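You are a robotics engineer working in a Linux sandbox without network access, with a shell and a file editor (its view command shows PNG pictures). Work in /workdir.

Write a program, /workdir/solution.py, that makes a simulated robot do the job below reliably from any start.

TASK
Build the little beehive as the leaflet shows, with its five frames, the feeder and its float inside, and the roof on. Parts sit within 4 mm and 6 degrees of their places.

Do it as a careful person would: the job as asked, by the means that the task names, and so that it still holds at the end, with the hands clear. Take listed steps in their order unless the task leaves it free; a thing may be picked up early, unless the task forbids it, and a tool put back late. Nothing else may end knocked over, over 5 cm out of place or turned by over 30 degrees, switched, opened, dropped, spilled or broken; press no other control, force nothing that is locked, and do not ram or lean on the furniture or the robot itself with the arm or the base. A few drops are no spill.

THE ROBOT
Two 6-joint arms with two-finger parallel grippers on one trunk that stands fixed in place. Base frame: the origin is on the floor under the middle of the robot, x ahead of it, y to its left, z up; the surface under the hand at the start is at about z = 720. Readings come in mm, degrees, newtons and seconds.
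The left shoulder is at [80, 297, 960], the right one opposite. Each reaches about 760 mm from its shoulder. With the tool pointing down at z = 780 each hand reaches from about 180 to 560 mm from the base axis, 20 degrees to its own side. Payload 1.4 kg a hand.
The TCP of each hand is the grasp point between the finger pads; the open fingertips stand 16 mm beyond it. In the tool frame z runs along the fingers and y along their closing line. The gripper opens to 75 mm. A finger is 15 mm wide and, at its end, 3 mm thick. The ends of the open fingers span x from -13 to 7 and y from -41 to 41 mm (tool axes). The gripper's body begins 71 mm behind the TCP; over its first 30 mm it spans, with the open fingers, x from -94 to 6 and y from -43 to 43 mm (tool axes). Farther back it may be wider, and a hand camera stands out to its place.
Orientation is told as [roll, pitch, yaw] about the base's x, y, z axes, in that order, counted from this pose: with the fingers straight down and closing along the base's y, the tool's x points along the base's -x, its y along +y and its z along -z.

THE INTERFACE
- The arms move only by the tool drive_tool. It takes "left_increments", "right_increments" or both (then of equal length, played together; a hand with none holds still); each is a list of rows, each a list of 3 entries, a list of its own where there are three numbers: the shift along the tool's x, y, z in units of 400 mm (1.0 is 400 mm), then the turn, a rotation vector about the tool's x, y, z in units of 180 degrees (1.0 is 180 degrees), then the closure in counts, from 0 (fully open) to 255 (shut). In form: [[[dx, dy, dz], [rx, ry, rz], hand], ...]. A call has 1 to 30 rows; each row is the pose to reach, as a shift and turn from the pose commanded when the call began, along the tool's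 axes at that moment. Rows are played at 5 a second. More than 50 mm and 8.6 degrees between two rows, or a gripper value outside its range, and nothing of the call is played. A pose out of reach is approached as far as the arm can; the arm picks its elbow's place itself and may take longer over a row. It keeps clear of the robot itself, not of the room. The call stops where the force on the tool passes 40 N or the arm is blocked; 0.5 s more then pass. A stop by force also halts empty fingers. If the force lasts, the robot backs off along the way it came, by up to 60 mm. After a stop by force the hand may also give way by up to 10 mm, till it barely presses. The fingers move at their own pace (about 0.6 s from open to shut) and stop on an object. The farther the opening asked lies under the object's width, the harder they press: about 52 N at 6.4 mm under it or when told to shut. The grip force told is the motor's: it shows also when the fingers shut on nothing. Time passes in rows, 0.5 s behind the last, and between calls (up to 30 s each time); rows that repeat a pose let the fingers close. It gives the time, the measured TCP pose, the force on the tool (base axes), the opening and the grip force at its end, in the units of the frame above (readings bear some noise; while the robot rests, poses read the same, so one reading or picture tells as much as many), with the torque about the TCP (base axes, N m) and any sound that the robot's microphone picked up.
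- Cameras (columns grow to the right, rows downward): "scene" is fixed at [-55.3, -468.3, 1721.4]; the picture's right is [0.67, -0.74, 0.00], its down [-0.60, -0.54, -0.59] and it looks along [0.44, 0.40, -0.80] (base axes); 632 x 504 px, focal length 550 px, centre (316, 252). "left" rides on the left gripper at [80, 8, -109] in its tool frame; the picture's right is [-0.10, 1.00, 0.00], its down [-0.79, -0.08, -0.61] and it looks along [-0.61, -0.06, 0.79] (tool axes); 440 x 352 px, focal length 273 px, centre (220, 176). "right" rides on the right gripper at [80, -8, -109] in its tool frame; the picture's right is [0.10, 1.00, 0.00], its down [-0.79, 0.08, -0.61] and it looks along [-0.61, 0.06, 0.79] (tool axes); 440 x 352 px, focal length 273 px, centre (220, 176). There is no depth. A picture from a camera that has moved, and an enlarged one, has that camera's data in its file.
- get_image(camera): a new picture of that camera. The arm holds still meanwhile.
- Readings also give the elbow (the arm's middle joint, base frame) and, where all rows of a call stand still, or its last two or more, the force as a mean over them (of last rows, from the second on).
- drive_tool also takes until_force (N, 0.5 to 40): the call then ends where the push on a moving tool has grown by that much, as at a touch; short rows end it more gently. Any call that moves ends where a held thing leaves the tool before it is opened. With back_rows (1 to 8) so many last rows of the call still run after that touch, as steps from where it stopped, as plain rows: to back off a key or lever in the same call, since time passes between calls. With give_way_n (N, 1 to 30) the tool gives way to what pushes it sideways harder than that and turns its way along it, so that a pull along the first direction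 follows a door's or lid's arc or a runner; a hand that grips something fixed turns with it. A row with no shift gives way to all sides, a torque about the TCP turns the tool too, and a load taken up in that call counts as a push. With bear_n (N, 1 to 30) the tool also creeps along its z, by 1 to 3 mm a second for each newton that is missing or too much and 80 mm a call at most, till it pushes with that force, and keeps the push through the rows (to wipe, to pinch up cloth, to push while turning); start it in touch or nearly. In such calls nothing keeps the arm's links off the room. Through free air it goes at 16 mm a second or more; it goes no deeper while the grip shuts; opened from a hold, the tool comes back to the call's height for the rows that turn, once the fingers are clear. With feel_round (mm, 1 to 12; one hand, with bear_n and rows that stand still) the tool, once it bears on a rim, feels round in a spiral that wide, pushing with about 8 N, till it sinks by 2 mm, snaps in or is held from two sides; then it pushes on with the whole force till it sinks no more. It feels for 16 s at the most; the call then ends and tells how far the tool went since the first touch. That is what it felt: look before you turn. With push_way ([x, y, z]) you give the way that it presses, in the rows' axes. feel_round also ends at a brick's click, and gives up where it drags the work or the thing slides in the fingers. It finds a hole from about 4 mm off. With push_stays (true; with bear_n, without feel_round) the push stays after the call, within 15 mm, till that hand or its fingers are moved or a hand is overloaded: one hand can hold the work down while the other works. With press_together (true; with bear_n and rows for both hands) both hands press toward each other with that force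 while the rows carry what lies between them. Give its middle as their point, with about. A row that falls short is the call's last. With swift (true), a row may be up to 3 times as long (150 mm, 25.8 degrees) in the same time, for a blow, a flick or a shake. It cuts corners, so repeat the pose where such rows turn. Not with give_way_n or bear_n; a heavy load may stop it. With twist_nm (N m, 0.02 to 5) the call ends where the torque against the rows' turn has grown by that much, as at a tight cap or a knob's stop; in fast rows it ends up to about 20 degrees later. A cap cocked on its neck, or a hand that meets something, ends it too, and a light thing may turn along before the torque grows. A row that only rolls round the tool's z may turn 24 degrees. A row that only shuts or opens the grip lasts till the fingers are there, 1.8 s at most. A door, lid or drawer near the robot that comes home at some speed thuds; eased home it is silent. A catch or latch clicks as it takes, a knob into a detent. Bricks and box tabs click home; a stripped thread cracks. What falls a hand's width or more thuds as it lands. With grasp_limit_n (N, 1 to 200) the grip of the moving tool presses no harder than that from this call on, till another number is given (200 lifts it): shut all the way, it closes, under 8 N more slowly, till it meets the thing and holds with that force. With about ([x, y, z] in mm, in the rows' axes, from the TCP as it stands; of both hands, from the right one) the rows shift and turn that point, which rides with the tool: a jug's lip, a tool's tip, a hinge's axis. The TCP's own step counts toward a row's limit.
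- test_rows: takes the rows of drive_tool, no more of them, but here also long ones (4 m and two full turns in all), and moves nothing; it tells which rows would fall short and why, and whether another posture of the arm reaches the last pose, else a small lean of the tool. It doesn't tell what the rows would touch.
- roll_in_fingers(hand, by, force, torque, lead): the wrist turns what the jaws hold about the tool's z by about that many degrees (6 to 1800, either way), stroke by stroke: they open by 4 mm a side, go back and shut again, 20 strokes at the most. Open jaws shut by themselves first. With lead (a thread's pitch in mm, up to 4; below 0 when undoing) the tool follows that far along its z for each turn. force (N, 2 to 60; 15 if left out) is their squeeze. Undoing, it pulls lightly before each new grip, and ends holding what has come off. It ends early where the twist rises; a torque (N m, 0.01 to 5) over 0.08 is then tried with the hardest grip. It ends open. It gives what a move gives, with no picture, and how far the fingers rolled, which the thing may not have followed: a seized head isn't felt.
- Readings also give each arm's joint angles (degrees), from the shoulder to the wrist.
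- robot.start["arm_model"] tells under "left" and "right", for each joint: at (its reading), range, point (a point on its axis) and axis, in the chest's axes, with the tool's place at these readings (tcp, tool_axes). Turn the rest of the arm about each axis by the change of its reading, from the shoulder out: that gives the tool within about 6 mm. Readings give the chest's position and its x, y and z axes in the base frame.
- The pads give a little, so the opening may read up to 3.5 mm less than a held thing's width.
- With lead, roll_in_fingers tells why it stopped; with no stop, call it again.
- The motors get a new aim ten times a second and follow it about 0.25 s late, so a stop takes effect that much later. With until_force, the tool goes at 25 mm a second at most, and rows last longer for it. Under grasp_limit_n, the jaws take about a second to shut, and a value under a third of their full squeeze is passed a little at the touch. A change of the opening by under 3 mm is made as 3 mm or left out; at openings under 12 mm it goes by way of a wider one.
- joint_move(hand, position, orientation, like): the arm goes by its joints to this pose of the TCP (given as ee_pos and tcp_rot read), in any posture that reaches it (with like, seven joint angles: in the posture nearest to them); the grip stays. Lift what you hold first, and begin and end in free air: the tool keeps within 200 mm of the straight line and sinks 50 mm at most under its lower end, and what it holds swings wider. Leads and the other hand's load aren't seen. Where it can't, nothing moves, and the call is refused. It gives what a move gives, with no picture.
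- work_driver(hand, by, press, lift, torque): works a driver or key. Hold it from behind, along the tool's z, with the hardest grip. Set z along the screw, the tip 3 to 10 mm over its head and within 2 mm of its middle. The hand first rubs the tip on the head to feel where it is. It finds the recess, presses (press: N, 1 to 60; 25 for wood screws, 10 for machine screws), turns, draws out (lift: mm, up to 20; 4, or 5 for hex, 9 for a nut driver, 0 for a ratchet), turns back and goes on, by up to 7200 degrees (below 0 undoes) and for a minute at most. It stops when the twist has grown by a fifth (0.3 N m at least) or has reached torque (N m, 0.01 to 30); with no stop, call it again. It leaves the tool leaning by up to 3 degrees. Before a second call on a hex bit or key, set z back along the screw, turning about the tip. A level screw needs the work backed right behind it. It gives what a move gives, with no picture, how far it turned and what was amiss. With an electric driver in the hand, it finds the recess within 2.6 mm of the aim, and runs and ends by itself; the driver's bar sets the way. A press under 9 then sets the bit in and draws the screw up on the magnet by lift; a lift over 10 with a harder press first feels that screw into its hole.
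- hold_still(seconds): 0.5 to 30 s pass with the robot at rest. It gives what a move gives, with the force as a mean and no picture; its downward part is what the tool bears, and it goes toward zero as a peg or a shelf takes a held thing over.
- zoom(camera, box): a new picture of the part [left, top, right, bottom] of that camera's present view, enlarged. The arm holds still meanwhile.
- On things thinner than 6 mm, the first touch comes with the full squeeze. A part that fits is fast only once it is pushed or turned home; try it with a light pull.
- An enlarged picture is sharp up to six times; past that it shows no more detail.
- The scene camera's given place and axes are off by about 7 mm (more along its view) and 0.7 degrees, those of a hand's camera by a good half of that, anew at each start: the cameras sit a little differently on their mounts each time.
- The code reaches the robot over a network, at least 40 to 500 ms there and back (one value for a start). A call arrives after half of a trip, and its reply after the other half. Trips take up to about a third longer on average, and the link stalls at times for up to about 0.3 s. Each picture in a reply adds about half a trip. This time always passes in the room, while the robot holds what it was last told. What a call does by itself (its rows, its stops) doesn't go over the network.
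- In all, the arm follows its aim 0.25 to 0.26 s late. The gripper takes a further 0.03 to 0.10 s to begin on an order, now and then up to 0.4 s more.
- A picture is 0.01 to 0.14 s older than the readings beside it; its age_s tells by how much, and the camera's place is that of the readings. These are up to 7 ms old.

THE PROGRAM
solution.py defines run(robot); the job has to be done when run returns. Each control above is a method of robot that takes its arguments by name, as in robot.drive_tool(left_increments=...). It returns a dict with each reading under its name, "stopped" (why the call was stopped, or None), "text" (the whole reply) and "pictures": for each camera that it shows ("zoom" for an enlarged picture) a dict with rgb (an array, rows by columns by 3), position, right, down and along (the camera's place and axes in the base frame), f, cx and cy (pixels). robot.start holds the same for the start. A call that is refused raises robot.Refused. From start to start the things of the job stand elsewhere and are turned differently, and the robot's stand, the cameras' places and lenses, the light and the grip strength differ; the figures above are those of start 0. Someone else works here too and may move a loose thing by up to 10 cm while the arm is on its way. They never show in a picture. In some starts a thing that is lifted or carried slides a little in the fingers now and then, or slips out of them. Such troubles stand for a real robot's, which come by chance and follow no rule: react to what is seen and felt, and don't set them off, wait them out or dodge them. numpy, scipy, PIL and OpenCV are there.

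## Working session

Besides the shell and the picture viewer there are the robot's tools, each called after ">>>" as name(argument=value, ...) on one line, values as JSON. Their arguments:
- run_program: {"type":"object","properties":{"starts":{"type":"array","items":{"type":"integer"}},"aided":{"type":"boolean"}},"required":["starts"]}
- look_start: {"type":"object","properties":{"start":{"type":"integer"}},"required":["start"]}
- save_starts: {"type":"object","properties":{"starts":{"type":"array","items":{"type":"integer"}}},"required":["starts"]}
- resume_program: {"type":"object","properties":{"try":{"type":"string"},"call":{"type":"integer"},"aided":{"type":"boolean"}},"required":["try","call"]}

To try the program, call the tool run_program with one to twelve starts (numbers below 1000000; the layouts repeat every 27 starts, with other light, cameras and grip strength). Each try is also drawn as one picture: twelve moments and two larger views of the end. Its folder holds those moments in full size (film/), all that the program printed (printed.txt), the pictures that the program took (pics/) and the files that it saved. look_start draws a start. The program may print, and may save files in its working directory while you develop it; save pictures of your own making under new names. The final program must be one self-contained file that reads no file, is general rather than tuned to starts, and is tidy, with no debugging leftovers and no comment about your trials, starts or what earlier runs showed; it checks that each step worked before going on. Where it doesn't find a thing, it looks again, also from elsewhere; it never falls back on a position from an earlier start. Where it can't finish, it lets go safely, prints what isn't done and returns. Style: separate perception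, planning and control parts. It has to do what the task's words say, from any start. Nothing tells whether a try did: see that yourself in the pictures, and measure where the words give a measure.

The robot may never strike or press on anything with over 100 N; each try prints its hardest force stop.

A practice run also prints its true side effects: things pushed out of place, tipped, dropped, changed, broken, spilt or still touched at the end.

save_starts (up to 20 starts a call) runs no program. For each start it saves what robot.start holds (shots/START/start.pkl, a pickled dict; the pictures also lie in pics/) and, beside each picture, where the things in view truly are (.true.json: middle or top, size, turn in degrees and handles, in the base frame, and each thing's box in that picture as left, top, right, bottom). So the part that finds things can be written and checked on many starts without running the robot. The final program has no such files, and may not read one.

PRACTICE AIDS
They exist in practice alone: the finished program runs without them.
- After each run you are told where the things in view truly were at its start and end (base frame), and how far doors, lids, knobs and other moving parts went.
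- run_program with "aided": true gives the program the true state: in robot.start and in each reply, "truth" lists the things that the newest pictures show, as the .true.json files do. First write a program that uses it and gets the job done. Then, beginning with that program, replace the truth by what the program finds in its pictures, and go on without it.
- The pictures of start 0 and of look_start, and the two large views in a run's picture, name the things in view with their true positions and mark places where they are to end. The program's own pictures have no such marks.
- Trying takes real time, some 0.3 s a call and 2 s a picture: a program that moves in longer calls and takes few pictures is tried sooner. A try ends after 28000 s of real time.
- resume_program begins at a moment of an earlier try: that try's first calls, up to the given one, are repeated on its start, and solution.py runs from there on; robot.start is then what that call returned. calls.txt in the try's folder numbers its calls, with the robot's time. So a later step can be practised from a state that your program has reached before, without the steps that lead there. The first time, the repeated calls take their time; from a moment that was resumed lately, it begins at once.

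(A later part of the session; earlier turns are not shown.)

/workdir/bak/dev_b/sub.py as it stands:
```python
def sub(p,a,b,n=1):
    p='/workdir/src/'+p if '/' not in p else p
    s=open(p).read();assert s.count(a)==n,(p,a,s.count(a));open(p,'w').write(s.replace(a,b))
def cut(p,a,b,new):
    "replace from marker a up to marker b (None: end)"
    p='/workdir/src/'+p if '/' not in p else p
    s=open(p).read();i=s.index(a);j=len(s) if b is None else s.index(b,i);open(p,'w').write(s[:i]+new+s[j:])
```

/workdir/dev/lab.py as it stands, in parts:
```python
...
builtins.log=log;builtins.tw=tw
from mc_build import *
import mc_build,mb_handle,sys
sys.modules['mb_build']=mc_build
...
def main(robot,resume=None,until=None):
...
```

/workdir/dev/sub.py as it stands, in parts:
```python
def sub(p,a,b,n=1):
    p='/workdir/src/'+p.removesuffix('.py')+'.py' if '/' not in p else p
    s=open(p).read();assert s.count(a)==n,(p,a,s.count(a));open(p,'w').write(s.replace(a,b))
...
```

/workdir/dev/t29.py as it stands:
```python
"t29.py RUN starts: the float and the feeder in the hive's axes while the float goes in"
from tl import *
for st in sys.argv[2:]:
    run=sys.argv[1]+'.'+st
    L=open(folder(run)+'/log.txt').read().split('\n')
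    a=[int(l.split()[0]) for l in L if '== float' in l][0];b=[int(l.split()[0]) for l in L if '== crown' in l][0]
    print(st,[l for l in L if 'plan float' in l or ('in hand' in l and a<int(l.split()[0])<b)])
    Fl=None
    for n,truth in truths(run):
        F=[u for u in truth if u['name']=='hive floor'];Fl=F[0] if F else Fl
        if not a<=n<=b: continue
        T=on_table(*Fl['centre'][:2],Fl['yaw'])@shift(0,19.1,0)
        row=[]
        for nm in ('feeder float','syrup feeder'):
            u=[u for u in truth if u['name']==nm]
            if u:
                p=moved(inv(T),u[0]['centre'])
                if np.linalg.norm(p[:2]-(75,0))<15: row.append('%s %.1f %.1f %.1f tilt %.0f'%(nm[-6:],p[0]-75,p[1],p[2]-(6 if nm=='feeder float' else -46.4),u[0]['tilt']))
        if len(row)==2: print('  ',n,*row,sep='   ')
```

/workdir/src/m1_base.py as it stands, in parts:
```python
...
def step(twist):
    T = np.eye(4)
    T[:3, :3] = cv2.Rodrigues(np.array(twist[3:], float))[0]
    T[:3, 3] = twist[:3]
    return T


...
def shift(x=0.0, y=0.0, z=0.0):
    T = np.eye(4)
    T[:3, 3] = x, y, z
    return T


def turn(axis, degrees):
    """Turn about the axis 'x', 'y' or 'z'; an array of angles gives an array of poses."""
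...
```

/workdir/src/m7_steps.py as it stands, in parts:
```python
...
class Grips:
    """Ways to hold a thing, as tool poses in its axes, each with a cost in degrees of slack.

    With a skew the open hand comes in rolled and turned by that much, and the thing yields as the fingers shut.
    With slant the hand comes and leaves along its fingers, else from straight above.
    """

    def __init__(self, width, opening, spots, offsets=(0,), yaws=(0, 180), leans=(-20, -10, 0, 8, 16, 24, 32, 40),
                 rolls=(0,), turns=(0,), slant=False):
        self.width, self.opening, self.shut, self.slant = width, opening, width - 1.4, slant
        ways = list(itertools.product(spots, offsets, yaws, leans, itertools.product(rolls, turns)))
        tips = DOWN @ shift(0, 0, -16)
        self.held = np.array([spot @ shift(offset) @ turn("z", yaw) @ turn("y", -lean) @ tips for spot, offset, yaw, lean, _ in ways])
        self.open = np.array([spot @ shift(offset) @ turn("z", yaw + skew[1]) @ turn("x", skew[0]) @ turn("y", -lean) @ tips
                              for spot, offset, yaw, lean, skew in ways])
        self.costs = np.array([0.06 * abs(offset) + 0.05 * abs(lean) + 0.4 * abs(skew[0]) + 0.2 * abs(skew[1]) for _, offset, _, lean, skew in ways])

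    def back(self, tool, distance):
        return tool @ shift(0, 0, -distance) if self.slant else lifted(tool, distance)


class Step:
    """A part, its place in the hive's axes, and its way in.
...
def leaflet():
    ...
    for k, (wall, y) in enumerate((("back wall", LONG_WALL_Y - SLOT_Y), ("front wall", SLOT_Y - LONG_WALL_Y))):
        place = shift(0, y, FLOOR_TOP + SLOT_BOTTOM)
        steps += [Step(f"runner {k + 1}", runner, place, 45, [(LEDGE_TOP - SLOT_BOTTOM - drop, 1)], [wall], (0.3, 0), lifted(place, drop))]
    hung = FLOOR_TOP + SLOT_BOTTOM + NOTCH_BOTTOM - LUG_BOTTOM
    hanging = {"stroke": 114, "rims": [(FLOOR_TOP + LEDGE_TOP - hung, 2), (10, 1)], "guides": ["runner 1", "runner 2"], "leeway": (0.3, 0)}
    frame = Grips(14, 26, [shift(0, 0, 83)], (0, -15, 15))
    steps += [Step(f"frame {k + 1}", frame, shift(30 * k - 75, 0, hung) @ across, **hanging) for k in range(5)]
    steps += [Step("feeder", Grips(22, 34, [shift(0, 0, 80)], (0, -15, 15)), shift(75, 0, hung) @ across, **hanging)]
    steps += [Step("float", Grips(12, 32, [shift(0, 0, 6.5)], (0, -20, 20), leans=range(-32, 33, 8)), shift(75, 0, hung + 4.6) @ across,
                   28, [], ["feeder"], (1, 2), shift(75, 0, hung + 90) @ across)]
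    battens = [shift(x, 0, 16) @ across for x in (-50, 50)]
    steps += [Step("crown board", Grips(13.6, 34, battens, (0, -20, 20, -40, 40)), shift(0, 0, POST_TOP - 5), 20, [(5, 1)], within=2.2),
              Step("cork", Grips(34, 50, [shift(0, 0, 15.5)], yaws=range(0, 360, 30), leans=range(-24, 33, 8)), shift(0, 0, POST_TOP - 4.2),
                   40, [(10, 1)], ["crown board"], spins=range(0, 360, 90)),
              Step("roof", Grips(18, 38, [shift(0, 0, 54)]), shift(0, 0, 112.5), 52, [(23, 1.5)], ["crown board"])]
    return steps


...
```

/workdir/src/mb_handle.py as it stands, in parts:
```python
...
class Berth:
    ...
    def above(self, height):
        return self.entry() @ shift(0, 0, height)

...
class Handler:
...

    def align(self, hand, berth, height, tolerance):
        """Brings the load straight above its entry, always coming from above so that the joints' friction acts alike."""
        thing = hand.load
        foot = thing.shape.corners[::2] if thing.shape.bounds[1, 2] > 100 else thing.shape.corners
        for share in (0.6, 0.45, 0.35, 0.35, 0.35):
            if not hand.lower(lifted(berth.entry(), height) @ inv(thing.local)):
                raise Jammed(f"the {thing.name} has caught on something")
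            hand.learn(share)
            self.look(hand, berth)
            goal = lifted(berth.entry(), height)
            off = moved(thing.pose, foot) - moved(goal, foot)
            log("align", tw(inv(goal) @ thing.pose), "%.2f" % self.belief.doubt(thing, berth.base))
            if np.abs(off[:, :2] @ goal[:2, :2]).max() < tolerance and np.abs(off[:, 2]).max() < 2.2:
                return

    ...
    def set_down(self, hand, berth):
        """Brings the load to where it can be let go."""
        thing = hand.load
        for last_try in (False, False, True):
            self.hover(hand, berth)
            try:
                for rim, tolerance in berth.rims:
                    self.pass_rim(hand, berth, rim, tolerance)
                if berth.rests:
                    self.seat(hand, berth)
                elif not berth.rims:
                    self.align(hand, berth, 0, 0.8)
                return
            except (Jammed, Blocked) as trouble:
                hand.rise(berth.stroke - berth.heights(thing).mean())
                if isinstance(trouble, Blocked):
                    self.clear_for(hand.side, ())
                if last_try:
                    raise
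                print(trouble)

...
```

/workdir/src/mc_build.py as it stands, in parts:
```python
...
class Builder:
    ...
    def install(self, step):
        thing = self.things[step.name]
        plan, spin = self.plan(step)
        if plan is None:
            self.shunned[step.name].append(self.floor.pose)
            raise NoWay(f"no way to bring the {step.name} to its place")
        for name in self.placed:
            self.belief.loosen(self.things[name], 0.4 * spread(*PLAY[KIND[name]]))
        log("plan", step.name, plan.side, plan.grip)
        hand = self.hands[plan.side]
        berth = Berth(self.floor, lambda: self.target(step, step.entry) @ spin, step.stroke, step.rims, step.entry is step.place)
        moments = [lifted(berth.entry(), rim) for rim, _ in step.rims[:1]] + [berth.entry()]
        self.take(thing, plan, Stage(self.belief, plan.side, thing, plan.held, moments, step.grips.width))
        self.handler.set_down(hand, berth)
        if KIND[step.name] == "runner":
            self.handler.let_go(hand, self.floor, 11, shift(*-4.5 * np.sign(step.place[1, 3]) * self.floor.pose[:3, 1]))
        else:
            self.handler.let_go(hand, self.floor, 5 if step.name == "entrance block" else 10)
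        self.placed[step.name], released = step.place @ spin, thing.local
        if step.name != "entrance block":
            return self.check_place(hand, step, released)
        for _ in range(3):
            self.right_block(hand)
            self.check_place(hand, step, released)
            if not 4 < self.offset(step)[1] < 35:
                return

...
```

View /workdir/v/a.png

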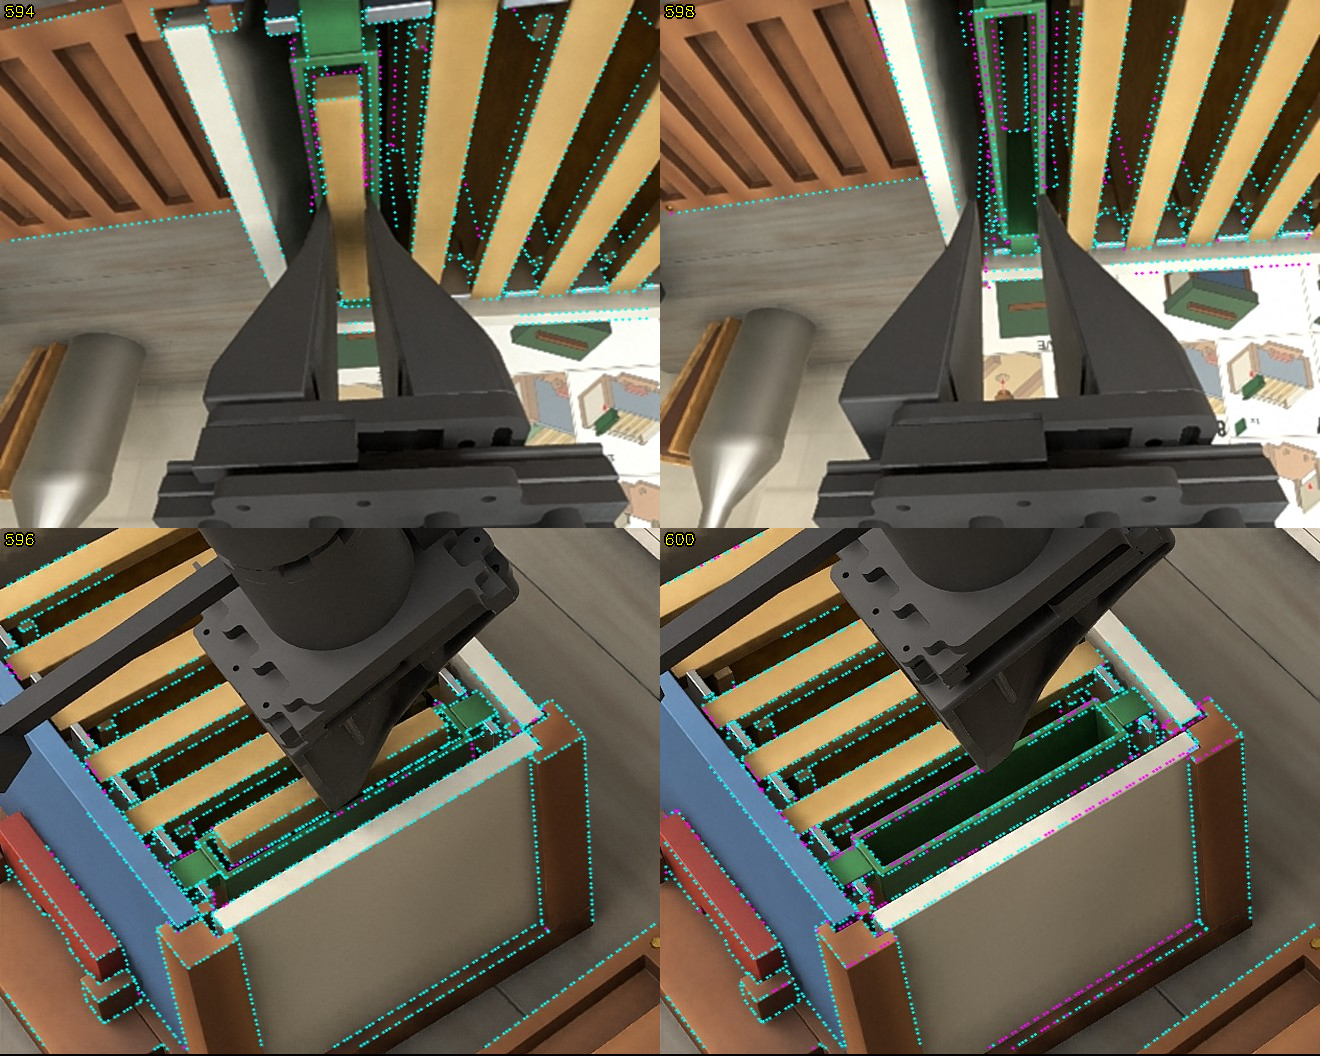

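```bash
cd /workdir/dev; cat fin.py; OMP_NUM_THREADS=1 python3 fin.py 34; cat t27.py
```

```text
"fin.py RUN [starts]: last true offsets (hive axes x,y,z) of the parts from their places; worst first"
from tl import *
def final(run):
    last={};F=None
    for n,truth in truths(run):
        Fs=[u for u in truth if u['name']=='hive floor']
        if not Fs: continue
        for s in STEPS:
            v=true_place(None,s,truth)
            if v is not None and np.linalg.norm(v[:3])<12: last[s.name]=v
    return last
if __name__=='__main__':
    A={}
    for d in sorted(glob.glob('/workdir/runs/%03d_*'%int(sys.argv[1]))):
        st=d.split('start')[-1]
        if sys.argv[2:] and st not in sys.argv[2:]: continue
        L=final(sys.argv[1]+'.'+st)
        for k,v in L.items(): A.setdefault(KIND[k],[]).append(v)
        w=sorted(L,key=lambda k:-np.linalg.norm(L[k][:3]))
        print(st,len(L),*['%s %.1f(%.0f %.0f %.0f)'%(k[:7],np.linalg.norm(L[k][:3]),*L[k][:3]) for k in w[:4]],*['%s y%.0f t%.0f'%(k,*v[3:]) for k,v in L.items() if (abs(v[3])>2.5 and k!='cork') or v[4]>2.5])
    print(*['%s %s/%s;'%(k,np.mean(v,0)[:3].round(1),np.std(v,0)[:3].round(1)) for k,v in A.items()])
81 15 front w 2.7(-3 0 -0) frame 5 2.5(-2 -2 0) runner  2.3(-2 -0 0) end wal 1.7(0 2 -0)
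82 15 back wa 2.8(-3 -1 -0) end wal 2.6(0 -3 -0) frame 4 2.4(-2 -1 0) runner  2.4(-2 -0 0)
83 16 frame 3 1.8(1 1 0) back wa 1.6(2 0 -0) frame 2 1.5(1 1 0) frame 4 1.5(1 1 0)
84 15 end wal 2.3(-1 2 -0) frame 5 1.8(-2 1 0) frame 4 1.6(-2 -0 0) feeder 1.6(-1 1 0)
85 15 feeder 3.5(-3 2 0) end wal 3.3(-1 3 -0) frame 4 2.8(-2 2 0) frame 1 2.4(-2 1 0) runner 2 y1 t4
86 15 feeder 2.2(-1 -2 0) frame 5 2.1(-1 -1 0) frame 1 1.7(-1 1 0) runner  1.6(-2 -0 0)
87 17 back wa 2.3(-2 -1 -0) frame 5 2.2(-1 2 0) end wal 2.0(-0 2 -0) runner  1.9(-2 -1 0)
88 15 entranc 1.9(1 2 0) frame 2 1.8(-1 -1 0) back wa 1.7(-1 -1 -0) frame 4 1.6(-2 0 0)
89 17 front w 1.9(2 0 -0) runner  1.6(1 -1 0) frame 5 1.6(2 0 0) cork 1.6(1 1 0) runner 2 y0 t3
91 15 frame 5 2.3(-1 -1 1) runner  2.2(-1 -2 0) frame 4 2.0(-1 -1 1) end wal 1.8(-0 2 -0) runner 1 y0 t6
92 16 float 3.2(-0 3 -0) end wal 1.7(1 2 -0) feeder 1.7(-1 1 0) runner  1.4(-1 -1 0)
93 17 float 3.7(-4 -1 -0) frame 1 3.2(-3 2 0) feeder 3.1(-3 -0 0) frame 2 3.1(-2 2 0)
end wall [ 0.1  0.8 -0.2]/[0.5 1.1 0. ]; back wall [-0.8 -0.5 -0.2]/[1.2 0.5 0. ]; front wall [-0.7  0.3 -0.2]/[1.1 0.3 0. ]; entrance block [-0.   1.1  0.3]/[0.4 0.5 0. ]; runner [-0.8 -0.2  0.1]/[1.2 0.7 0. ]; frame [-0.9  0.1  0.4]/[1.  0.9 0.3]; feeder [-1.1  0.   0.3]/[1.2 1.1 0.3]; float [-0.4  0.2 -0. ]/[1.2 1.2 0. ]; crown board [-0.1  0.3  0.3]/[0.7 0.7 0. ]; cork [0.1 0.5 0.5]/[0.6 0.7 0. ]; roof [-0.5  0.   0.5]/[0.6 0.9 0. ];
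"t27.py RUN starts: true (better yaw) and estimated x offsets of the long walls at the checkpoints"
from tl import *
for st in sys.argv[2:]:
    run=sys.argv[1]+'.'+st;d=folder(run);TR=list(truths(run));out={}
    for n in sorted(int(f.split('cp')[-1][:-4]) for f in glob.glob(d+'/cp*.pkl'))[4:12]:
        B=checkpoint(run,n);yaw=yaw_of(B.floor.pose)-np.mean([yaw_of(B.things[r].pose) for r in RACKS])
        tr=[t for m,t in TR if m<=n and any(u['name']=='hive floor' for u in t)][-1];F=[u for u in tr if u['name']=='hive floor'][0]
        dy=(yaw-F['yaw']+90)%180-90;T=on_table(*F['centre'][:2],F['yaw']+np.clip(dy,-.5,.5))@shift(0,19.1,0)
        for k in ('back wall','front wall'):
            c=[u for u in tr if u['name']=='hive '+k]
            if k in B.placed and c:
                t=B.things[k];out.setdefault(k,[]).append('%.1f/%.1f'%(moved(inv(T),c[0]['centre'])[0],moved(inv(B.floor.pose),t.middle)[0]))
    print(st,' | '.join(' '.join(o) for o in out.values()))
```

```bash
cd /workdir; sed -n 95,239p src/m3_belief.py
```

```text
        return J

    def shapes(self):
        return hand_shapes(self.pose, self.opening) + [(shape, self.links[k]) for k, shape in LINKS.items()]


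def camera_pose(picture):
    T = shift(*picture["position"])
    u, _, v = np.linalg.svd(np.array([picture["right"], picture["down"], picture["along"]]).T)
    T[:3, :3] = u @ v
    return T


def tool_reading(reply, side):
    return pose_from_reading(reply[side + "_ee_pos"], reply[side + "_tcp_rot"])


class Belief:
    IN_RACK = spread((0.7, 0.3, 0.2), (0.3, 0.05, 0.1))

    def __init__(self, start):
        self.cov = np.zeros((0, 0))
        self.nodes, self.things, self.arms = [], {}, {}
        pictures = start["pictures"]
        self.cameras = {"scene": self.add_node("scene camera", None, None, camera_pose(pictures["scene"]), spread(6, 0.6))}
        for side in SIDES:
            reading = tool_reading(start, side)
            self.arms[side] = ArmModel(self, side, reading, inv(reading) @ camera_pose(pictures[side]))
            self.cameras[side] = self.arms[side].camera
        self._pin([self.cameras["scene"]] + [arm.base for arm in self.arms.values()])
        self.things["platform"] = self.add_node("platform", PLATFORM, None, np.eye(4), spread((5, 0, 0), 0))
        for name in (*RACKS, *LOOSE):
            root = self.things[name] = self.add_node(name, SHAPES[name], None, np.eye(4), np.zeros(6))
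            root.lost = True
            for part, kind, y in RACKS.get(name, ()):
                self.things[part] = self.add_node(part, SHAPES[kind], root, shift(0, y, RACK_SEAT), self.IN_RACK)

    def _pin(self, nodes):
        """Pictures tell only how things stand to each other, so these nodes' mean place on the floor is taken as given."""
        D = sum((adjoint(shift(*-node.pose[:3, 3])) @ node.jacobian(len(self.cov)))[:2] for node in nodes)
        self.cov -= self.cov @ D.T @ np.linalg.solve(D @ self.cov @ D.T, D @ self.cov)

    def add_states(self, deviations):
        old = len(self.cov)
        self.cov = np.pad(self.cov, (0, len(deviations)))
        self.cov[old:, old:] = np.diag(np.square(deviations))
        return slice(old, len(self.cov))

    def add_node(self, name, shape, parent, local, deviations):
        self.nodes.append(Node(name, shape, parent, local, self.add_states(deviations)))
        return self.nodes[-1]

    def known(self):
        return [thing for thing in self.things.values() if not any(node.lost for node in thing.line)]

    def family(self, thing):
        """The thing and all that rides on it."""
        return [other for other in self.things.values() if thing in other.line]

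    def put(self, thing, parent, local, deviations):
        """Sets a thing at a new pose, forgetting what was known of it."""
        thing.parent, thing.local, thing.lost = parent, local, False
        self.cov[thing.index] = self.cov[:, thing.index] = 0
        self.loosen(thing, deviations)

    def lose(self, thing):
        thing.lost = True

    def reverse(self, thing):
        """The thing is the other way round."""
        F = np.eye(len(self.cov))
        F[thing.index, thing.index] = adjoint(turn("z", 180))
        self.cov, thing.local = F @ self.cov @ F.T, thing.local @ turn("z", 180)

    def loosen(self, node, deviations, frame=np.eye(4)):
        """The node may have moved by this much along and about a frame that is given in its own axes."""
        A = adjoint(frame)
        self.cov[node.index, node.index] += A @ np.diag(np.square(deviations)) @ A.T

    def attach(self, thing, parent):
        """From now on the thing moves with this parent."""
        F, pose = np.eye(len(self.cov)), thing.pose
        F[thing.index] = adjoint(inv(pose)) @ self.relative(thing, parent)
        self.cov = F @ self.cov @ F.T
        thing.parent, thing.local = parent, pose if parent is None else inv(parent.pose) @ pose

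    def correct(self, change):
        for node in self.nodes:
            node.local = node.local @ step(change[node.index])
        for arm in self.arms.values():
            arm.errors = arm.errors + change[arm.index].reshape(4, 6)
            arm.refresh()

    def snapshot(self):
        return (self.cov.copy(), [(node.parent, node.local, node.lost) for node in self.nodes],
                [arm.errors.copy() for arm in self.arms.values()])

    def restore(self, snapshot):
        self.cov = snapshot[0].copy()
        for node, state in zip(self.nodes, snapshot[1]):
            node.parent, node.local, node.lost = state
        for arm, errors in zip(self.arms.values(), snapshot[2]):
            arm.errors = errors.copy()
            arm.refresh()

    def arm_moved(self, side, readings, opening, slow, jolt):
        """Follows an arm through these readings; jolt (degrees) is what a contact or a load may add."""
        arm = self.arms[side]
        travel = np.diff(joint_angles(side, np.array([arm.reading, *readings])), axis=0)
        keep = np.exp(-np.abs(travel).sum(0) / 15 - 0.03 * (0.5 + np.abs(travel).sum()))
        play = arm.errors[3, 0]
        for pan in travel[:, 0]:
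            play = np.clip(play - pan, -arm.PAN_PLAY, arm.PAN_PLAY)
        keep[0] = 0.8 * np.exp(-np.abs(travel[:, 0]).sum() / 0.4)
        arm.errors[3] *= keep
        arm.errors[3, 0] = 0.8 * play if slow else 0.0
        rest = slice(arm.index.stop - 6, arm.index.stop)
        self.cov[rest] *= keep[:, None]
        self.cov[:, rest] *= keep
        self.cov[rest, rest] += np.diag(arm.SPREAD[3] ** 2 * (1 - keep ** 2) + jolt ** 2)
        arm.reading, arm.opening = readings[-1], opening
        arm.refresh()

    def relative(self, thing, other):
        """How the thing's pose as seen from the other node (a twist in the base frame) changes with the states."""
        return thing.jacobian(len(self.cov)) - (0 if other is None else other.jacobian(len(self.cov)))

    def observe(self, thing, other, expected, deviations, frame=np.eye(4)):
        """The thing is known to stand so, counted from the other node; an infinite deviation says nothing."""
        known = np.isfinite(deviations)
        A = adjoint(inv(frame))[known]
        D = A @ adjoint(inv(thing.pose)) @ self.relative(thing, other)
        gain = self.cov @ D.T @ np.linalg.inv(D @ self.cov @ D.T + np.diag(deviations[known] ** 2))
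        self.correct(gain @ A @ twist_of(inv(thing.pose) @ other.pose @ expected))
        self.cov -= gain @ D @ self.cov
        self.cov = (self.cov + self.cov.T) / 2

    def doubt(self, thing, other):
        """Largest standard deviation (mm) of the thing's corners as seen from the other node."""
        D = adjoint(inv(thing.pose)) @ self.relative(thing, other)
        A = np.array([adjoint(shift(*-corner))[:3] for corner in thing.shape.corners]) @ D
        return float(np.sqrt(np.einsum("cin,nm,cim->ci", A, self.cov, A, optimize=True).max()))

    def robot_shapes(self):
        return TRUNK[1:] + [part for arm in self.arms.values() for part in arm.shapes()]
```

```bash
cd /workdir; cat src/m8_site.py; grep -H "slid " runs/034_*/log.txt | cut -c10-90; cd dev; OMP_NUM_THREADS=1 python3 t27.py 34 81 82 83 84 85 86 87 88 89 91 92 93
```

```text
from m7_steps import *

# ======================================================================================
# Planning 3: where the hive should stand. No one site suits both arms for every step,
# so the hive is slid on the bench when the steps to come are easier elsewhere.
# ======================================================================================

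OUTLINE = np.array([T[:2, 3] for a, b in itertools.pairwise(
    [(-117, 87), (117, 87), (117, -87), (70, -87), (70, -125), (-70, -125), (-70, -87), (-117, -87), (-117, 87)])
    for T in between(shift(*a), shift(*b), 10, 1)])
HAND_CORNERS = np.array([(x, y, z) for x, half, z in ((-94, 44, -62), (9, 44, -62), (-94, 44, -105), (9, 44, -105),
                                                       (-150, 36, -130), (-150, 36, -200), (102, 24, -103))
                         for y in (-half, half)], float)


def ground_distance(points, thing):
    """Distance on the table from points to a thing's outline, below zero inside."""
    T, (low, high) = thing.pose, thing.shape.bounds[:, :2]
    local = (points - T[:2, 3]) @ T[:2, :2]
    x, y = np.moveaxis(np.maximum(low - local, local - high), -1, 0)
    return np.hypot(np.maximum(x, 0), np.maximum(y, 0)) + np.minimum(np.maximum(x, y), 0)


def bench_limits(belief):
    """Least and greatest x at which something may stand."""
    x = belief.things["runner rack"].pose[0, 3]
    return max(PLATFORM_FRONT + 10, x + BENCH_FRONT), x + BACKDROP.low[0, 0]


def room_to_ends(belief, outlines):
    """How far outlines stay from the bench's nearer end."""
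    y = outlines[..., 1] - belief.things["runner rack"].pose[1, 3]
    return np.minimum(y - BENCH_ENDS[0], BENCH_ENDS[1] - y).min(-1)


def bystanders(belief, but):
    return [thing for thing in belief.known() if thing.parent is None and thing is not but and thing.shape is not PLATFORM]


class Sites:
    """A grid of poses to which the hive could be slid; the first is where it stands.

    Shunned gives, for each part, the sites at which no way was found for it.
    """

    MARGIN, MOVE_COST, LATER_MOVE_COST, ASIDE_COST = 6.0, 0.7, 2.5, 0.8

    def __init__(self, belief, shunned):
        self.belief, self.shunned = belief, shunned
        floor = belief.things["floor"]
        near, far = bench_limits(belief)
        x, y = floor.pose[:2, 3]
        xs = np.arange(min(np.ceil((near + 60 - x) / 15), 0), max((far - 80 - x) / 15, 0) + 0.1)
        cells = np.array(sorted(itertools.product(xs, range(-32, 33), range(36)), key=any), int)
        poses = on_table(x + 15 * cells[:, 0], y + 10 * cells[:, 1], yaw_of(floor.pose) + 10 * cells[:, 2])
        large = [thing for thing in bystanders(belief, floor) if thing.name not in SMALL]
        roomy = np.min([ground_distance(poses[:, :2, 3], thing) for thing in large], axis=0) > 80
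        cells, poses = cells[roomy], poses[roomy]
        outlines = OUTLINE @ poses[:, :2, :2].transpose(0, 2, 1) + poses[:, None, :2, 3]
        rooms = [ground_distance(outlines, thing).min(1) for thing in large]
        rooms += [outlines[..., 0].min(1) - max(PLATFORM_FRONT + 10, near - 30), far - outlines[..., 0].max(1), room_to_ends(belief, outlines)]
        free = np.all([room >= min(self.MARGIN, room[0]) for room in rooms], axis=0)
        self.cells, self.poses, self.room = cells[free], poses[free], np.min(rooms, axis=0)[free]
        self.small = {thing: ground_distance(outlines[free], thing).min(1) for thing in bystanders(belief, floor) if thing.name in SMALL}

    def _ways(self, staying):
        """Cost of the way to each site past these small things, and each site's forerunner on it."""
        index = {cell: k for k, cell in enumerate(map(tuple, self.cells))
                 if all(self.small[thing][k] >= min(10, self.small[thing][0]) for thing in staying)}
        moves = [move for move in itertools.product((-1, 0, 1), repeat=3) if move > (0, 0, 0)]
        links = [(k, index[cell], np.linalg.norm([15 * dx, 10 * dy, 20 * da])) for (x, y, a), k in index.items()
                 for dx, dy, da in moves for cell in [(x + dx, y + dy, (a + da) % 36)] if cell in index]
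        a, b, length = np.array(links + [(0, 0, 0)]).T
        a, b = a.astype(int), b.astype(int)
        tightness = 1 + (np.maximum(22 - np.min([self.room] + [self.small[thing] for thing in staying], axis=0), 0) / 10) ** 2
        graph = sparse.coo_matrix((length * (tightness[a] + tightness[b]) / 2000, (a, b)), (len(self.cells),) * 2)
        return csgraph.dijkstra(graph, directed=False, indices=0, return_predecessors=True)

    def _leaves_room(self, thing, grips, chosen):
        """For each site and each of the chosen grips: whether the hand gets at the thing past the hive."""
        hand, room = hand_points(grips.opening)[::7], np.ones((len(self.poses), len(chosen)), bool)
        for k, tool in enumerate(thing.pose @ grips.open[chosen]):
            points = np.r_[moved(tool, hand), moved(grips.back(tool, HOVER), hand)]
            points = points[points[:, 2] < TABLE + POST_TOP + (35 if thing.name in ("cork", "roof") else 12), :2]
            near = np.linalg.norm(self.poses[:, :2, 3] - tool[:2, 3], axis=1) < 310
            local = np.abs((points - self.poses[near, None, :2, 3]) @ self.poses[near, :2, :2])
            room[near, k] = ((local[..., 0] > 125) | (local[..., 1] > 95)).all(1)
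        return room

    def _ease_of_placing(self, step, side, chosen):
        """For each site and each of the chosen grips: the slack at the part's entry, with the best spin."""
        obstacles = surroundings(self.belief) + TRUNK[:1]
        if step.name == "entrance block":
            obstacles += [(thing.shape, thing.pose) for thing in self.belief.known() if thing.line[-1].name == "frame rack"]
        best = np.full((len(self.poses), len(chosen)), -np.inf)
        for spin, fitting in zip(step.spins, step.fitting):
            entries, grasps = (self.poses @ step.entry @ spin)[:, None], step.grips.held[chosen]
            slack = np.where(fitting[chosen], slack_at(self.belief.arms[side], entries, grasps, step.stroke), -np.inf)
            site, grip = np.nonzero(slack > np.maximum(best, 0))
            goals = entries[site, 0] @ grasps[grip]
            corners = HAND_CORNERS @ goals[:, :3, :3].transpose(0, 2, 1) + goals[:, None, :3, 3]
            corners[..., :2] += SWAY * entries[site, :, :2, 2]
            for shape, T in obstacles:
                local = moved(inv(T), corners)
                near = np.nonzero(((local > shape.bounds[0] - 12) & (local < shape.bounds[1] + 12)).all(2).any(1))[0]
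                hit = near[((local[near, :, None] > shape.low - 12) & (local[near, :, None] < shape.high + 12)).all(3).any((1, 2))]
                slack[site[hit], grip[hit]] = -np.inf
            best = np.maximum(best, slack)
        return best

    def _strains(self, step, gone):
        """How awkward a step is at each site (0 if easy, about 1 if just possible): as its part lies, and if it is set aside now."""
        belief, thing, grips = self.belief, self.belief.things[step.name], step.grips
        direct, aside, fetchable = np.zeros((3, len(self.poses)))
        for side, free, slack, costs in grasps_at_hand(belief, thing, grips, gone):
            kept = np.argsort(costs - ease(slack))[:50]
            eases = ease(np.minimum(slack[kept], self._ease_of_placing(step, side, free[kept]))) - 0.5 * costs[kept]
            direct = np.maximum(direct, np.where(self._leaves_room(thing, grips, free[kept]), eases, 0).max(1))
        if thing.name in SMALL or (thing.name in ROUGH_GRIPS and direct.max() < 3):
            rough = ROUGH_GRIPS[thing.name]
            for side, free, _, _ in grasps_at_hand(belief, thing, rough, gone):
                plain = np.argsort(grips.costs)[:36]
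                aside = np.maximum(aside, (ease(self._ease_of_placing(step, side, plain)) - 0.5 * grips.costs[plain]).max(1))
                fetchable += self._leaves_room(thing, rough, free[::1 + len(free) // 60]).any(1)
        wanted = min(10.0, max(direct.max(), aside.max()))
        direct, aside = (np.where(best > min(3.0, 0.7 * wanted), (np.maximum(wanted - best, 0) / 7) ** 2, 50.0) for best in (direct, aside))
        shunned = np.zeros(len(self.poses), bool)
        for k, site in enumerate(self.shunned[step.name]):
            shunned |= np.linalg.norm((self.poses - site)[:, :2] @ [[90, 0], [0, 0], [0, 0], [0, 1]], axis=(1, 2)) < 30 + 15 * k
        at_hand = thing in self.small and not shunned[0] and any(grasps_at_hand(belief, thing, ROUGH_GRIPS[thing.name]))
        return np.minimum(direct, aside + self.ASIDE_COST + 50 * (fetchable == 0)) + 50 * shunned, aside + 50 * (not at_hand)

    def choose(self, steps):
        """The poses along which to slide the hive before these steps, and the small things to set aside first."""
        things = [self.belief.things[step.name] for step in steps]
        hive = self.belief.family(self.belief.things["floor"])
        strains = [self._strains(step, hive + things[:k]) for k, step in enumerate(steps)]
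        plans = []
        for aside in itertools.chain(*(itertools.combinations(self.small, count) for count in range(len(self.small) + 1))):
            cost, forerunner = self._ways([thing for thing in self.small if thing not in aside])
            later = np.zeros(len(self.poses))
            for thing, strain in zip(things[::-1], strains[::-1]):
                here = strain[thing in aside] + later
                later = np.minimum(here, (here + 0.5 * cost).min() + self.LATER_MOVE_COST * (4 if thing.name in ("cork", "roof") else 1))
            cost = cost + here + self.MOVE_COST * (cost > 0) + self.ASIDE_COST * len(aside)
            plans.append((cost.min(), cost.argmin(), forerunner, aside))
        _, site, forerunner, aside = min(plans, key=lambda plan: plan[0])
        path = [site]
        while path[0]:
            path.insert(0, forerunner[path[0]])
        return self.poses[path], aside


def plan_slide(belief, path):
    """The hand, the part that it grips, its grips and the grasp (hive axes) that go farthest along the path, and how far."""
    floor = belief.things["floor"]
    family = belief.family(floor)
    posts = [shift(x * END_WALL_X, y * LONG_WALL_Y, POST_TOP - 26) for x in (-1, 1) for y in (-1, 1)]
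    handles = [(floor, Grips(21.6, 44, posts, yaws=range(0, 360, 90), leans=(-10, 0, 10, 20, 30)))]
    handles += [(thing, Grips(10, 22, [shift(0, 0, 99)], (0, -30, 30))) for thing in family if "wall" in thing.name]
    handles += [(thing, STEP[thing.name].grips) for thing in family if thing.name == "crown board"]
    options = []
    for (thing, grips), (side, arm) in itertools.product(handles, belief.arms.items()):
        grasps = inv(floor.pose) @ thing.pose @ grips.held
        slack = np.minimum.accumulate(slack_over(arm, path[:, None] @ grasps, HOVER))
        for grasp, cost, left in zip(grasps, grips.costs, slack.T):
            reach = int((left > 4).sum())
            if reach > 1:
                cost += 12 * (thing.name in ("back wall", "front wall", "crown board"))  # these would shift in their seats
                options.append((3 * reach + ease(left[reach - 1]) - cost, side, thing, grips, grasp, reach))
    for _, side, thing, grips, grasp, reach in sorted(options, key=lambda option: -option[0]):
        if Space(belief, side, grips.opening).alone().room(floor.pose @ grasp, 3) > 1.5:
            space = Space(belief, side, grips.opening, ignore=family).alone()
            if all(space.room(T @ grasp, 12) > 10 for T in path[1:reach]):
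                return side, thing, grips, grasp, reach
    return None


def spots_aside(belief, step, path):
    """Free poses on the bench for a part, clear of the hive's path, and their costs: least where its step is easiest."""
    thing, grips = belief.things[step.name], step.grips
    near, far = bench_limits(belief)
    x, y, yaw = (g.ravel() for g in np.meshgrid(np.arange(near + 40, far, 25), np.arange(-800, 801, 25), np.arange(0, 180, 45)))
    poses = on_table(x, y, yaw + yaw_of(thing.pose))
    outline = SKIN[thing.shape][::7, :2] @ poses[:, :2, :2].transpose(0, 2, 1) + poses[:, None, :2, 3]
    others = [other for other in bystanders(belief, thing) if other.name != "floor"]
    room = np.min([ground_distance(outline, other).min(1) for other in others] + [room_to_ends(belief, outline)], axis=0)
    off_path = np.linalg.norm(poses[:, None, :2, 3] - path[:, :2, 3], axis=2) - np.linalg.norm(OUTLINE, axis=1).max() - thing.shape.bounds[1, 0]
    free = (room > 20) & (off_path.min(1) > 15) & (outline[..., 0].min(1) > near + 20) & (outline[..., 0].max(1) < far + 60)
    poses, room, off_site = poses[free], room[free], off_path[free, -1]
    merit = np.zeros(len(poses))
    for arm in belief.arms.values():
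        placing = np.where(step.fitting, slack_at(arm, (path[-1] @ step.entry @ step.spins)[:, None], grips.held, step.stroke), 0).max(0)
        picking = slack_over(arm, poses[:, None] @ grips.held, HOVER)
        merit = np.maximum(merit, ease(np.minimum(picking, np.maximum(placing, 3))).max(1) / 12 + 0.5 * (picking > 8).mean(1))
    x, way = poses[:, 0, 3], np.linalg.norm(poses[:, :2, 3] - thing.pose[:2, 3], axis=1)
    merit += (np.minimum(room, 120) + np.minimum(off_site, 110) + np.minimum(far - x, 140)) / 150 + np.minimum(x, 290) / 100
    costs = 25 * (way / 700 + 0.3 * (way < 40) - merit)
    best = np.argsort(costs)[:600]
    return poses[best], costs[best]
start81/log.txt:92 slid floor 0.4 -4.0 0.0 0.0 0.0 -2.0
start82/log.txt:62 slid floor 1.2 8.2 0.0 -0.0 0.0 0.7
start82/log.txt:209 slid floor -6.9 -11.8 0.1 0.0 -0.0 4.7
start82/log.txt:367 slid end wall 1 1.2 -0.3 0.0 0.0 -0.0 2.7
start83/log.txt:70 slid floor -3.7 -1.2 0.0 0.0 0.0 -1.7
start83/log.txt:181 slid floor -7.5 12.1 0.1 0.0 -0.0 1.9
start83/log.txt:545 slid end wall 2 -4.4 26.2 -0.0 -0.0 -0.0 2.4
start84/log.txt:59 slid floor -0.9 5.2 0.1 0.0 -0.0 -1.4
start85/log.txt:72 slid floor -1.8 11.4 -0.0 0.0 -0.0 0.4
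start86/log.txt:91 slid floor -4.0 -0.6 0.1 0.0 -0.0 1.6
start87/log.txt:102 slid floor -1.5 0.3 0.1 0.0 -0.0 1.2
start88/log.txt:90 slid floor -3.1 1.5 -0.0 0.0 -0.0 -0.9
start89/log.txt:116 slid floor -2.5 6.1 0.0 -0.0 0.0 1.0
start89/log.txt:306 slid end wall 2 -10.0 -1.4 0.0 0.0 0.0 -0.0
start91/log.txt:78 slid floor 4.3 11.1 0.0 -0.0 0.0 0.0
start91/log.txt:232 slid floor -8.6 2.9 0.0 0.0 -0.0 3.1
start92/log.txt:69 slid floor -2.9 8.1 0.0 -0.0 0.0 1.2
start93/log.txt:87 slid floor -1.9 6.4 0.0 0.0 0.0 1.6
81 0.9/-0.3 0.8/-0.1 1.0/-0.3 -0.5/-0.4 -0.1/-0.6 -0.2/-0.6 -0.2/-0.6 0.4/-0.4 | 1.1/0.4 1.0/0.5 -0.3/0.2 -0.0/-0.0 0.0/-0.5 0.0/-0.5 -1.8/-3.1
82 -0.5/-0.7 -1.6/-2.0 -1.7/-2.2 -1.4/-2.1 -1.8/-1.9 -2.2/-2.2 -2.2/-2.1 -2.2/-2.0 | -0.2/-0.7 -0.2/-0.5 -1.3/-1.1 -1.1/-1.2 -0.6/-1.0 -0.6/-0.9 -0.6/-0.7
83 1.1/1.0 1.1/1.1 1.1/1.7 1.1/1.0 1.2/1.1 1.2/0.9 1.2/1.1 1.2/0.9 | 0.7/0.5 0.6/0.8 0.7/0.8 0.6/0.6 0.6/0.4 0.6/0.4 0.6/0.3
84 0.2/0.0 -0.3/0.1 0.1/-0.3 0.5/0.0 -0.2/-0.1 -0.2/-0.2 -0.2/-0.0 0.3/0.1 | -1.2/-0.8 -1.1/-0.9 -0.9/-1.2 -1.3/-1.1 -1.3/-1.2 -1.3/-0.9 -1.3/-0.7
85 -0.1/0.7 -0.1/0.9 -0.3/1.0 0.7/0.8 0.1/0.8 0.1/0.8 0.0/0.7 -0.0/0.7 | 0.1/-0.2 0.2/0.6 0.3/0.3 -0.1/0.3 -0.1/0.3 -0.0/0.4 -0.0/0.4
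86 -0.6/-0.5 -0.6/-0.2 -0.5/-0.4 -0.4/-0.3 -0.6/-0.4 -0.7/-0.6 -0.6/-0.6 -0.6/-0.5 | -1.0/-0.6 -1.1/-0.8 -1.1/-0.9 -1.0/-0.9 -1.0/-0.9 -1.0/-1.0 -1.0/-0.9
87 -0.9/-0.9 -0.8/-0.8 -0.8/-1.0 -0.6/-0.9 -1.5/-0.9 -1.5/-1.0 -1.5/-0.9 -1.5/-0.8 | -1.2/-0.9 -1.2/-0.9 -1.0/-1.2 -1.4/-1.0 -1.5/-1.1 -1.5/-1.0 -1.4/-0.7
88 -0.7/-0.2 -0.7/-0.2 -0.6/-0.5 -0.5/-0.3 -0.6/-0.3 -0.9/-0.7 -0.9/-0.7 -0.8/-0.6 | -0.6/-0.9 -0.5/-0.7 -0.6/-1.1 -0.5/-0.9 -0.3/-1.1 -0.4/-0.9 -0.4/-0.6
89 1.2/0.7 1.1/0.5 1.1/1.7 -0.0/0.8 0.1/0.8 0.1/0.8 0.0/0.8 0.1/0.7 | 1.0/0.4 0.9/1.2 0.0/1.0 0.7/1.0 0.7/1.1 0.8/1.1 0.8/1.2
91 1.6/0.5 -1.7/-1.9 -1.6/-3.1 -2.2/-2.1 -1.7/-2.1 -1.8/-2.1 -1.7/-2.0 -1.7/-1.8 | 0.2/0.1 0.2/0.2 -0.1/-0.0 0.1/-0.0 0.2/0.0 0.1/0.1 0.1/0.1
92 0.9/0.8 0.8/0.8 0.8/1.5 0.7/0.6 1.0/0.5 1.0/0.6 1.0/0.4 0.9/0.6 | 0.5/0.3 0.5/0.3 -0.4/0.3 0.4/0.1 0.4/0.1 0.4/0.2 0.5/0.3
93 -0.9/-0.9 -0.9/-0.8 -0.8/-1.0 -0.9/-1.0 -1.2/-1.1 -1.3/-1.4 -1.3/-1.2 -1.3/-1.1 | -1.5/-1.0 -1.5/-1.0 -1.5/-1.3 -1.6/-1.3 -1.6/-1.2 -1.6/-1.2 -1.5/-1.1
```

```bash
cd /workdir; cp -r src bak/src_g; cat dev/sub.py; cat > /tmp/e1.py <<'E'
import sys;sys.path.insert(0,'/workdir/dev')
from sub import *
sub('m7_steps','''    With slant the hand comes and leaves along its fingers, else from straight above.
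    """
''','''    With slant the hand comes and leaves along its fingers, else from straight above.
    A spot marks the middle of the fingertips; with shallow, their lowest corner.
    """
''')
sub('m7_steps','''                 rolls=(0,), turns=(0,), slant=False):''','''                 rolls=(0,), turns=(0,), slant=False, shallow=False):''')
sub('m7_steps','''        ways = list(itertools.product(spots, offsets, yaws, leans, itertools.product(rolls, turns)))
        tips = DOWN @ shift(0, 0, -16)
        self.held = np.array([spot @ shift(offset) @ turn("z", yaw) @ turn("y", -lean) @ tips for spot, offset, yaw, lean, _ in ways])
        self.open = np.array([spot @ shift(offset) @ turn("z", yaw + skew[1]) @ turn("x", skew[0]) @ turn("y", -lean) @ tips
                              for spot, offset, yaw, lean, skew in ways])
        self.costs = np.array([0.06 * abs(offset) + 0.05 * abs(lean) + 0.4 * abs(skew[0]) + 0.2 * abs(skew[1]) for _, offset, _, lean, skew in ways])
''','''        self.held, self.open, self.costs = [], [], []
        for spot, offset, yaw, lean, roll, twist in itertools.product(spots, offsets, yaws, leans, rolls, turns):
            place = spot @ shift(offset, 0, shallow * 6.5 * abs(np.sin(lean * DEG))) @ turn("z", yaw)
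            tool = turn("y", -lean) @ DOWN @ shift(0, 0, -16)
            self.held.append(place @ tool)
            self.open.append(place @ turn("z", twist) @ turn("x", roll) @ tool)
            self.costs.append(0.06 * abs(offset) + 0.05 * abs(lean) + 0.4 * abs(roll) + 0.2 * abs(twist))
        self.held, self.open, self.costs = np.array(self.held), np.array(self.open), np.array(self.costs)
''')
sub('m7_steps','''    steps += [Step("float", Grips(12, 32, [shift(0, 0, 6.5)], (0, -20, 20), leans=range(-32, 33, 8)), shift(75, 0, hung + 4.6) @ across,
                   28, [], ["feeder"], (1, 2), shift(75, 0, hung + 90) @ across)]''','''    # The fingers don't fit into the feeder, so the float is let go with its foot just inside the mouth.
    stick = Grips(12, 32, [shift(0, 0, 6.5)], (0, -20, 20), leans=range(-32, 33, 8), shallow=True)
    steps += [Step("float", stick, shift(75, 0, hung + 4.6) @ across, 28, [], ["feeder"], (0.5, 2), shift(75, 0, hung + 90.6) @ across)]''')
sub('mc_build','''5 if step.name == "entrance block" else 10)''','''5 if step.name in ("entrance block", "float") else 10)''')
sub('mb_handle','''    def align(self, hand, berth, height, tolerance):
        """Brings the load straight above its entry, always coming from above so that the joints' friction acts alike."""''','''    def align(self, hand, berth, height, tolerance, height_tolerance=2.2):
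        """Brings the load straight above its entry, always coming from above so that the joints' friction acts alike."""''')
sub('mb_handle','''np.abs(off[:, 2]).max() < 2.2:''','''np.abs(off[:, 2]).max() < height_tolerance:''')
sub('mb_handle','''self.align(hand, berth, 0, 0.8)''','''self.align(hand, berth, 0, 1.0, 1.6)''')
E
python3 /tmp/e1.py; cat > solution.py <<'E'
import sys; sys.path.insert(0,'/workdir/dev')
from lab import *
def run(robot): main(robot,resume=('34.85',559),until='crown board')
E
```

```text
def sub(p,a,b,n=1):
    p='/workdir/src/'+p.removesuffix('.py')+'.py' if '/' not in p else p
    s=open(p).read();assert s.count(a)==n,(p,a,s.count(a));open(p,'w').write(s.replace(a,b))
def cut(p,a,b,new):
    "replace from marker a up to marker b (None: end)"
    p='/workdir/src/'+p.removesuffix('.py')+'.py' if '/' not in p else p
    s=open(p).read();i=s.index(a);j=len(s) if b is None else s.index(b,i);open(p,'w').write(s[:i]+new+s[j:])
```

>>> resume_program(try="034_start85", call=559, aided=true)

```text
start 85: the program ran to its end; ended at 855 s after 29 calls; force stops 0; side effects: none; picture: runs/037_start85/film.png
truly, at the start (base frame, mm): hive floor middle [420.0, 146.0, 785.0], turned -95.0 degrees; hive end wall middle [425.0, 530.0, 785.0], turned -90.0 degrees; hive end wall middle [425.0, 493.0, 785.0], turned -90.0 degrees; hive front wall middle [425.0, 449.0, 785.0], turned 0.0 degrees; hive back wall middle [425.0, 396.0, 785.0], turned 0.0 degrees; notched runner middle [425.0, 353.0, 743.0], turned 0.0 degrees; notched runner middle [425.0, 320.0, 743.0], turned 0.0 degrees; comb frame middle [455.0, -22.0, 774.0], turned -90.0 degrees; comb frame middle [455.0, -62.0, 774.0], turned -90.0 degrees; comb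 frame middle [455.0, -102.0, 774.0], turned -90.0 degrees; comb frame middle [455.0, -142.0, 774.0], turned -90.0 degrees; comb frame middle [455.0, -182.0, 774.0], turned -90.0 degrees; syrup feeder middle [455.0, -222.0, 774.0], turned -90.0 degrees; feeder float middle [279.0, -66.0, 726.0], turned 123.0 degrees; entrance block middle [241.0, 377.0, 735.0], turned -153.0 degrees; crown board middle [479.0, 719.0, 734.0], turned 161.0 degrees
truly, at the end (base frame, mm): hive floor middle [415.0, 146.0, 785.0], turned -95.0 degrees; hive end wall middle [444.0, 250.0, 792.0], turned -94.0 degrees; hive end wall middle [427.0, 39.0, 792.0], turned -95.0 degrees; hive front wall middle [365.0, 150.0, 792.0], turned 85.0 degrees; hive back wall middle [503.0, 139.0, 792.0], turned -95.0 degrees; notched runner middle [371.0, 150.0, 828.0], turned -95.0 degrees; notched runner middle [498.0, 139.0, 828.0], turned 85.0 degrees; comb frame middle [441.0, 219.0, 794.0], turned -95.0 degrees; comb frame middle [439.0, 189.0, 794.0], turned -95.0 degrees; comb frame middle [437.0, 159.0, 794.0], turned -95.0 degrees; comb frame middle [434.0, 129.0, 794.0], turned -95.0 degrees; comb frame middle [431.0, 100.0, 794.0], turned -95.0 degrees; syrup feeder middle [429.0, 69.0, 794.0], turned -95.0 degrees; feeder float middle [429.0, 70.0, 758.0], turned -95.0 degrees; entrance block middle [346.0, 152.0, 750.0], turned 85.0 degrees; crown board middle [479.0, 719.0, 734.0], turned 161.0 degrees
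done
```

```bash
cd /workdir; cat runs/037_start85/log.txt; cd dev; echo "== crown" >/dev/null; OMP_NUM_THREADS=1 python3 t29.py 37 85; cd ..; cat > solution.py <<'E'
import sys; sys.path.insert(0,'/workdir/dev')
from lab import *
def run(robot): main(robot,resume=('34.93',580),until='crown board')
E
```

```text
559 == float t=0
559 plan float left 15
561 watch right 0.45 best 0.44 scene 0.79
567 reach float 0.2 -1.1 0.2 0.3 0.0 -0.4
570 in hand 10.5 1.4 0.1 0.3 0.1 0.6 0.0
580 align -0.8 -0.5 0.3 -0.2 -0.1 0.2 0.17
581 !!  ['heard: thud']
584 choose float 0.72/36 0.31/326
584 placed 1.3 -0.8 1.6 -0.2 -0.0 -0.5
584 TRUE float -0.5 1.5 -0.0 0.0 0.0
584 == crown board t=43
85 ['559 plan float left 15', '570 in hand 10.5 1.4 0.1 0.3 0.1 0.6 0.0']
     576    float 0.7 -0.4 145.0 tilt 1   feeder 0.5 1.6 120.4 tilt 0
     580    float -0.5 1.5 119.0 tilt 0   feeder 0.5 1.6 120.4 tilt 0
     584    float -0.5 1.5 32.0 tilt 0   feeder 0.5 1.6 120.4 tilt 0
```

>>> resume_program(try="034_start93", call=580, aided=true)

```text
start 93: the program ran to its end; ended at 931 s after 25 calls; force stops 0; side effects: none; picture: runs/038_start93/film.png
truly, at the start (base frame, mm): hive floor middle [371.0, 152.0, 785.0], turned -18.0 degrees; hive end wall middle [425.0, 530.0, 785.0], turned -90.0 degrees; hive end wall middle [425.0, 493.0, 785.0], turned -90.0 degrees; hive front wall middle [425.0, 450.0, 785.0], turned 0.0 degrees; hive back wall middle [425.0, 397.0, 785.0], turned 0.0 degrees; notched runner middle [425.0, 353.0, 743.0], turned 0.0 degrees; notched runner middle [425.0, 320.0, 743.0], turned 0.0 degrees; comb frame middle [455.0, -22.0, 774.0], turned -90.0 degrees; comb frame middle [455.0, -62.0, 774.0], turned -90.0 degrees; comb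 frame middle [455.0, -102.0, 774.0], turned -90.0 degrees; comb frame middle [455.0, -142.0, 774.0], turned -90.0 degrees; comb frame middle [455.0, -182.0, 774.0], turned -90.0 degrees; syrup feeder middle [455.0, -222.0, 774.0], turned -90.0 degrees; feeder float middle [319.0, -146.0, 726.0], turned -91.0 degrees; entrance block middle [255.0, 539.0, 735.0], turned 88.0 degrees; crown board middle [414.0, 719.0, 734.0], turned 64.0 degrees
truly, at the end (base frame, mm): hive floor middle [326.0, 163.0, 785.0], turned -146.0 degrees; hive end wall middle [425.0, 205.0, 792.0], turned -146.0 degrees; hive end wall middle [249.0, 88.0, 792.0], turned -146.0 degrees; hive front wall middle [300.0, 206.0, 792.0], turned 34.0 degrees; hive back wall middle [376.0, 90.0, 792.0], turned -146.0 degrees; notched runner middle [303.0, 201.0, 828.0], turned 34.0 degrees; notched runner middle [373.0, 94.0, 828.0], turned 34.0 degrees; comb frame middle [401.0, 189.0, 794.0], turned -147.0 degrees; comb frame middle [376.0, 172.0, 794.0], turned -147.0 degrees; comb frame middle [351.0, 156.0, 794.0], turned -147.0 degrees; comb frame middle [325.0, 141.0, 794.0], turned 33.0 degrees; comb frame middle [301.0, 123.0, 794.0], turned 33.0 degrees; syrup feeder middle [275.0, 106.0, 794.0], turned 33.0 degrees; crown board middle [414.0, 719.0, 734.0], turned 64.0 degrees; feed hole cork middle [296.0, -17.0, 732.0], turned 89.0 degrees; hive roof middle [433.0, -423.0, 754.0], turned -27.0 degrees
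done
```

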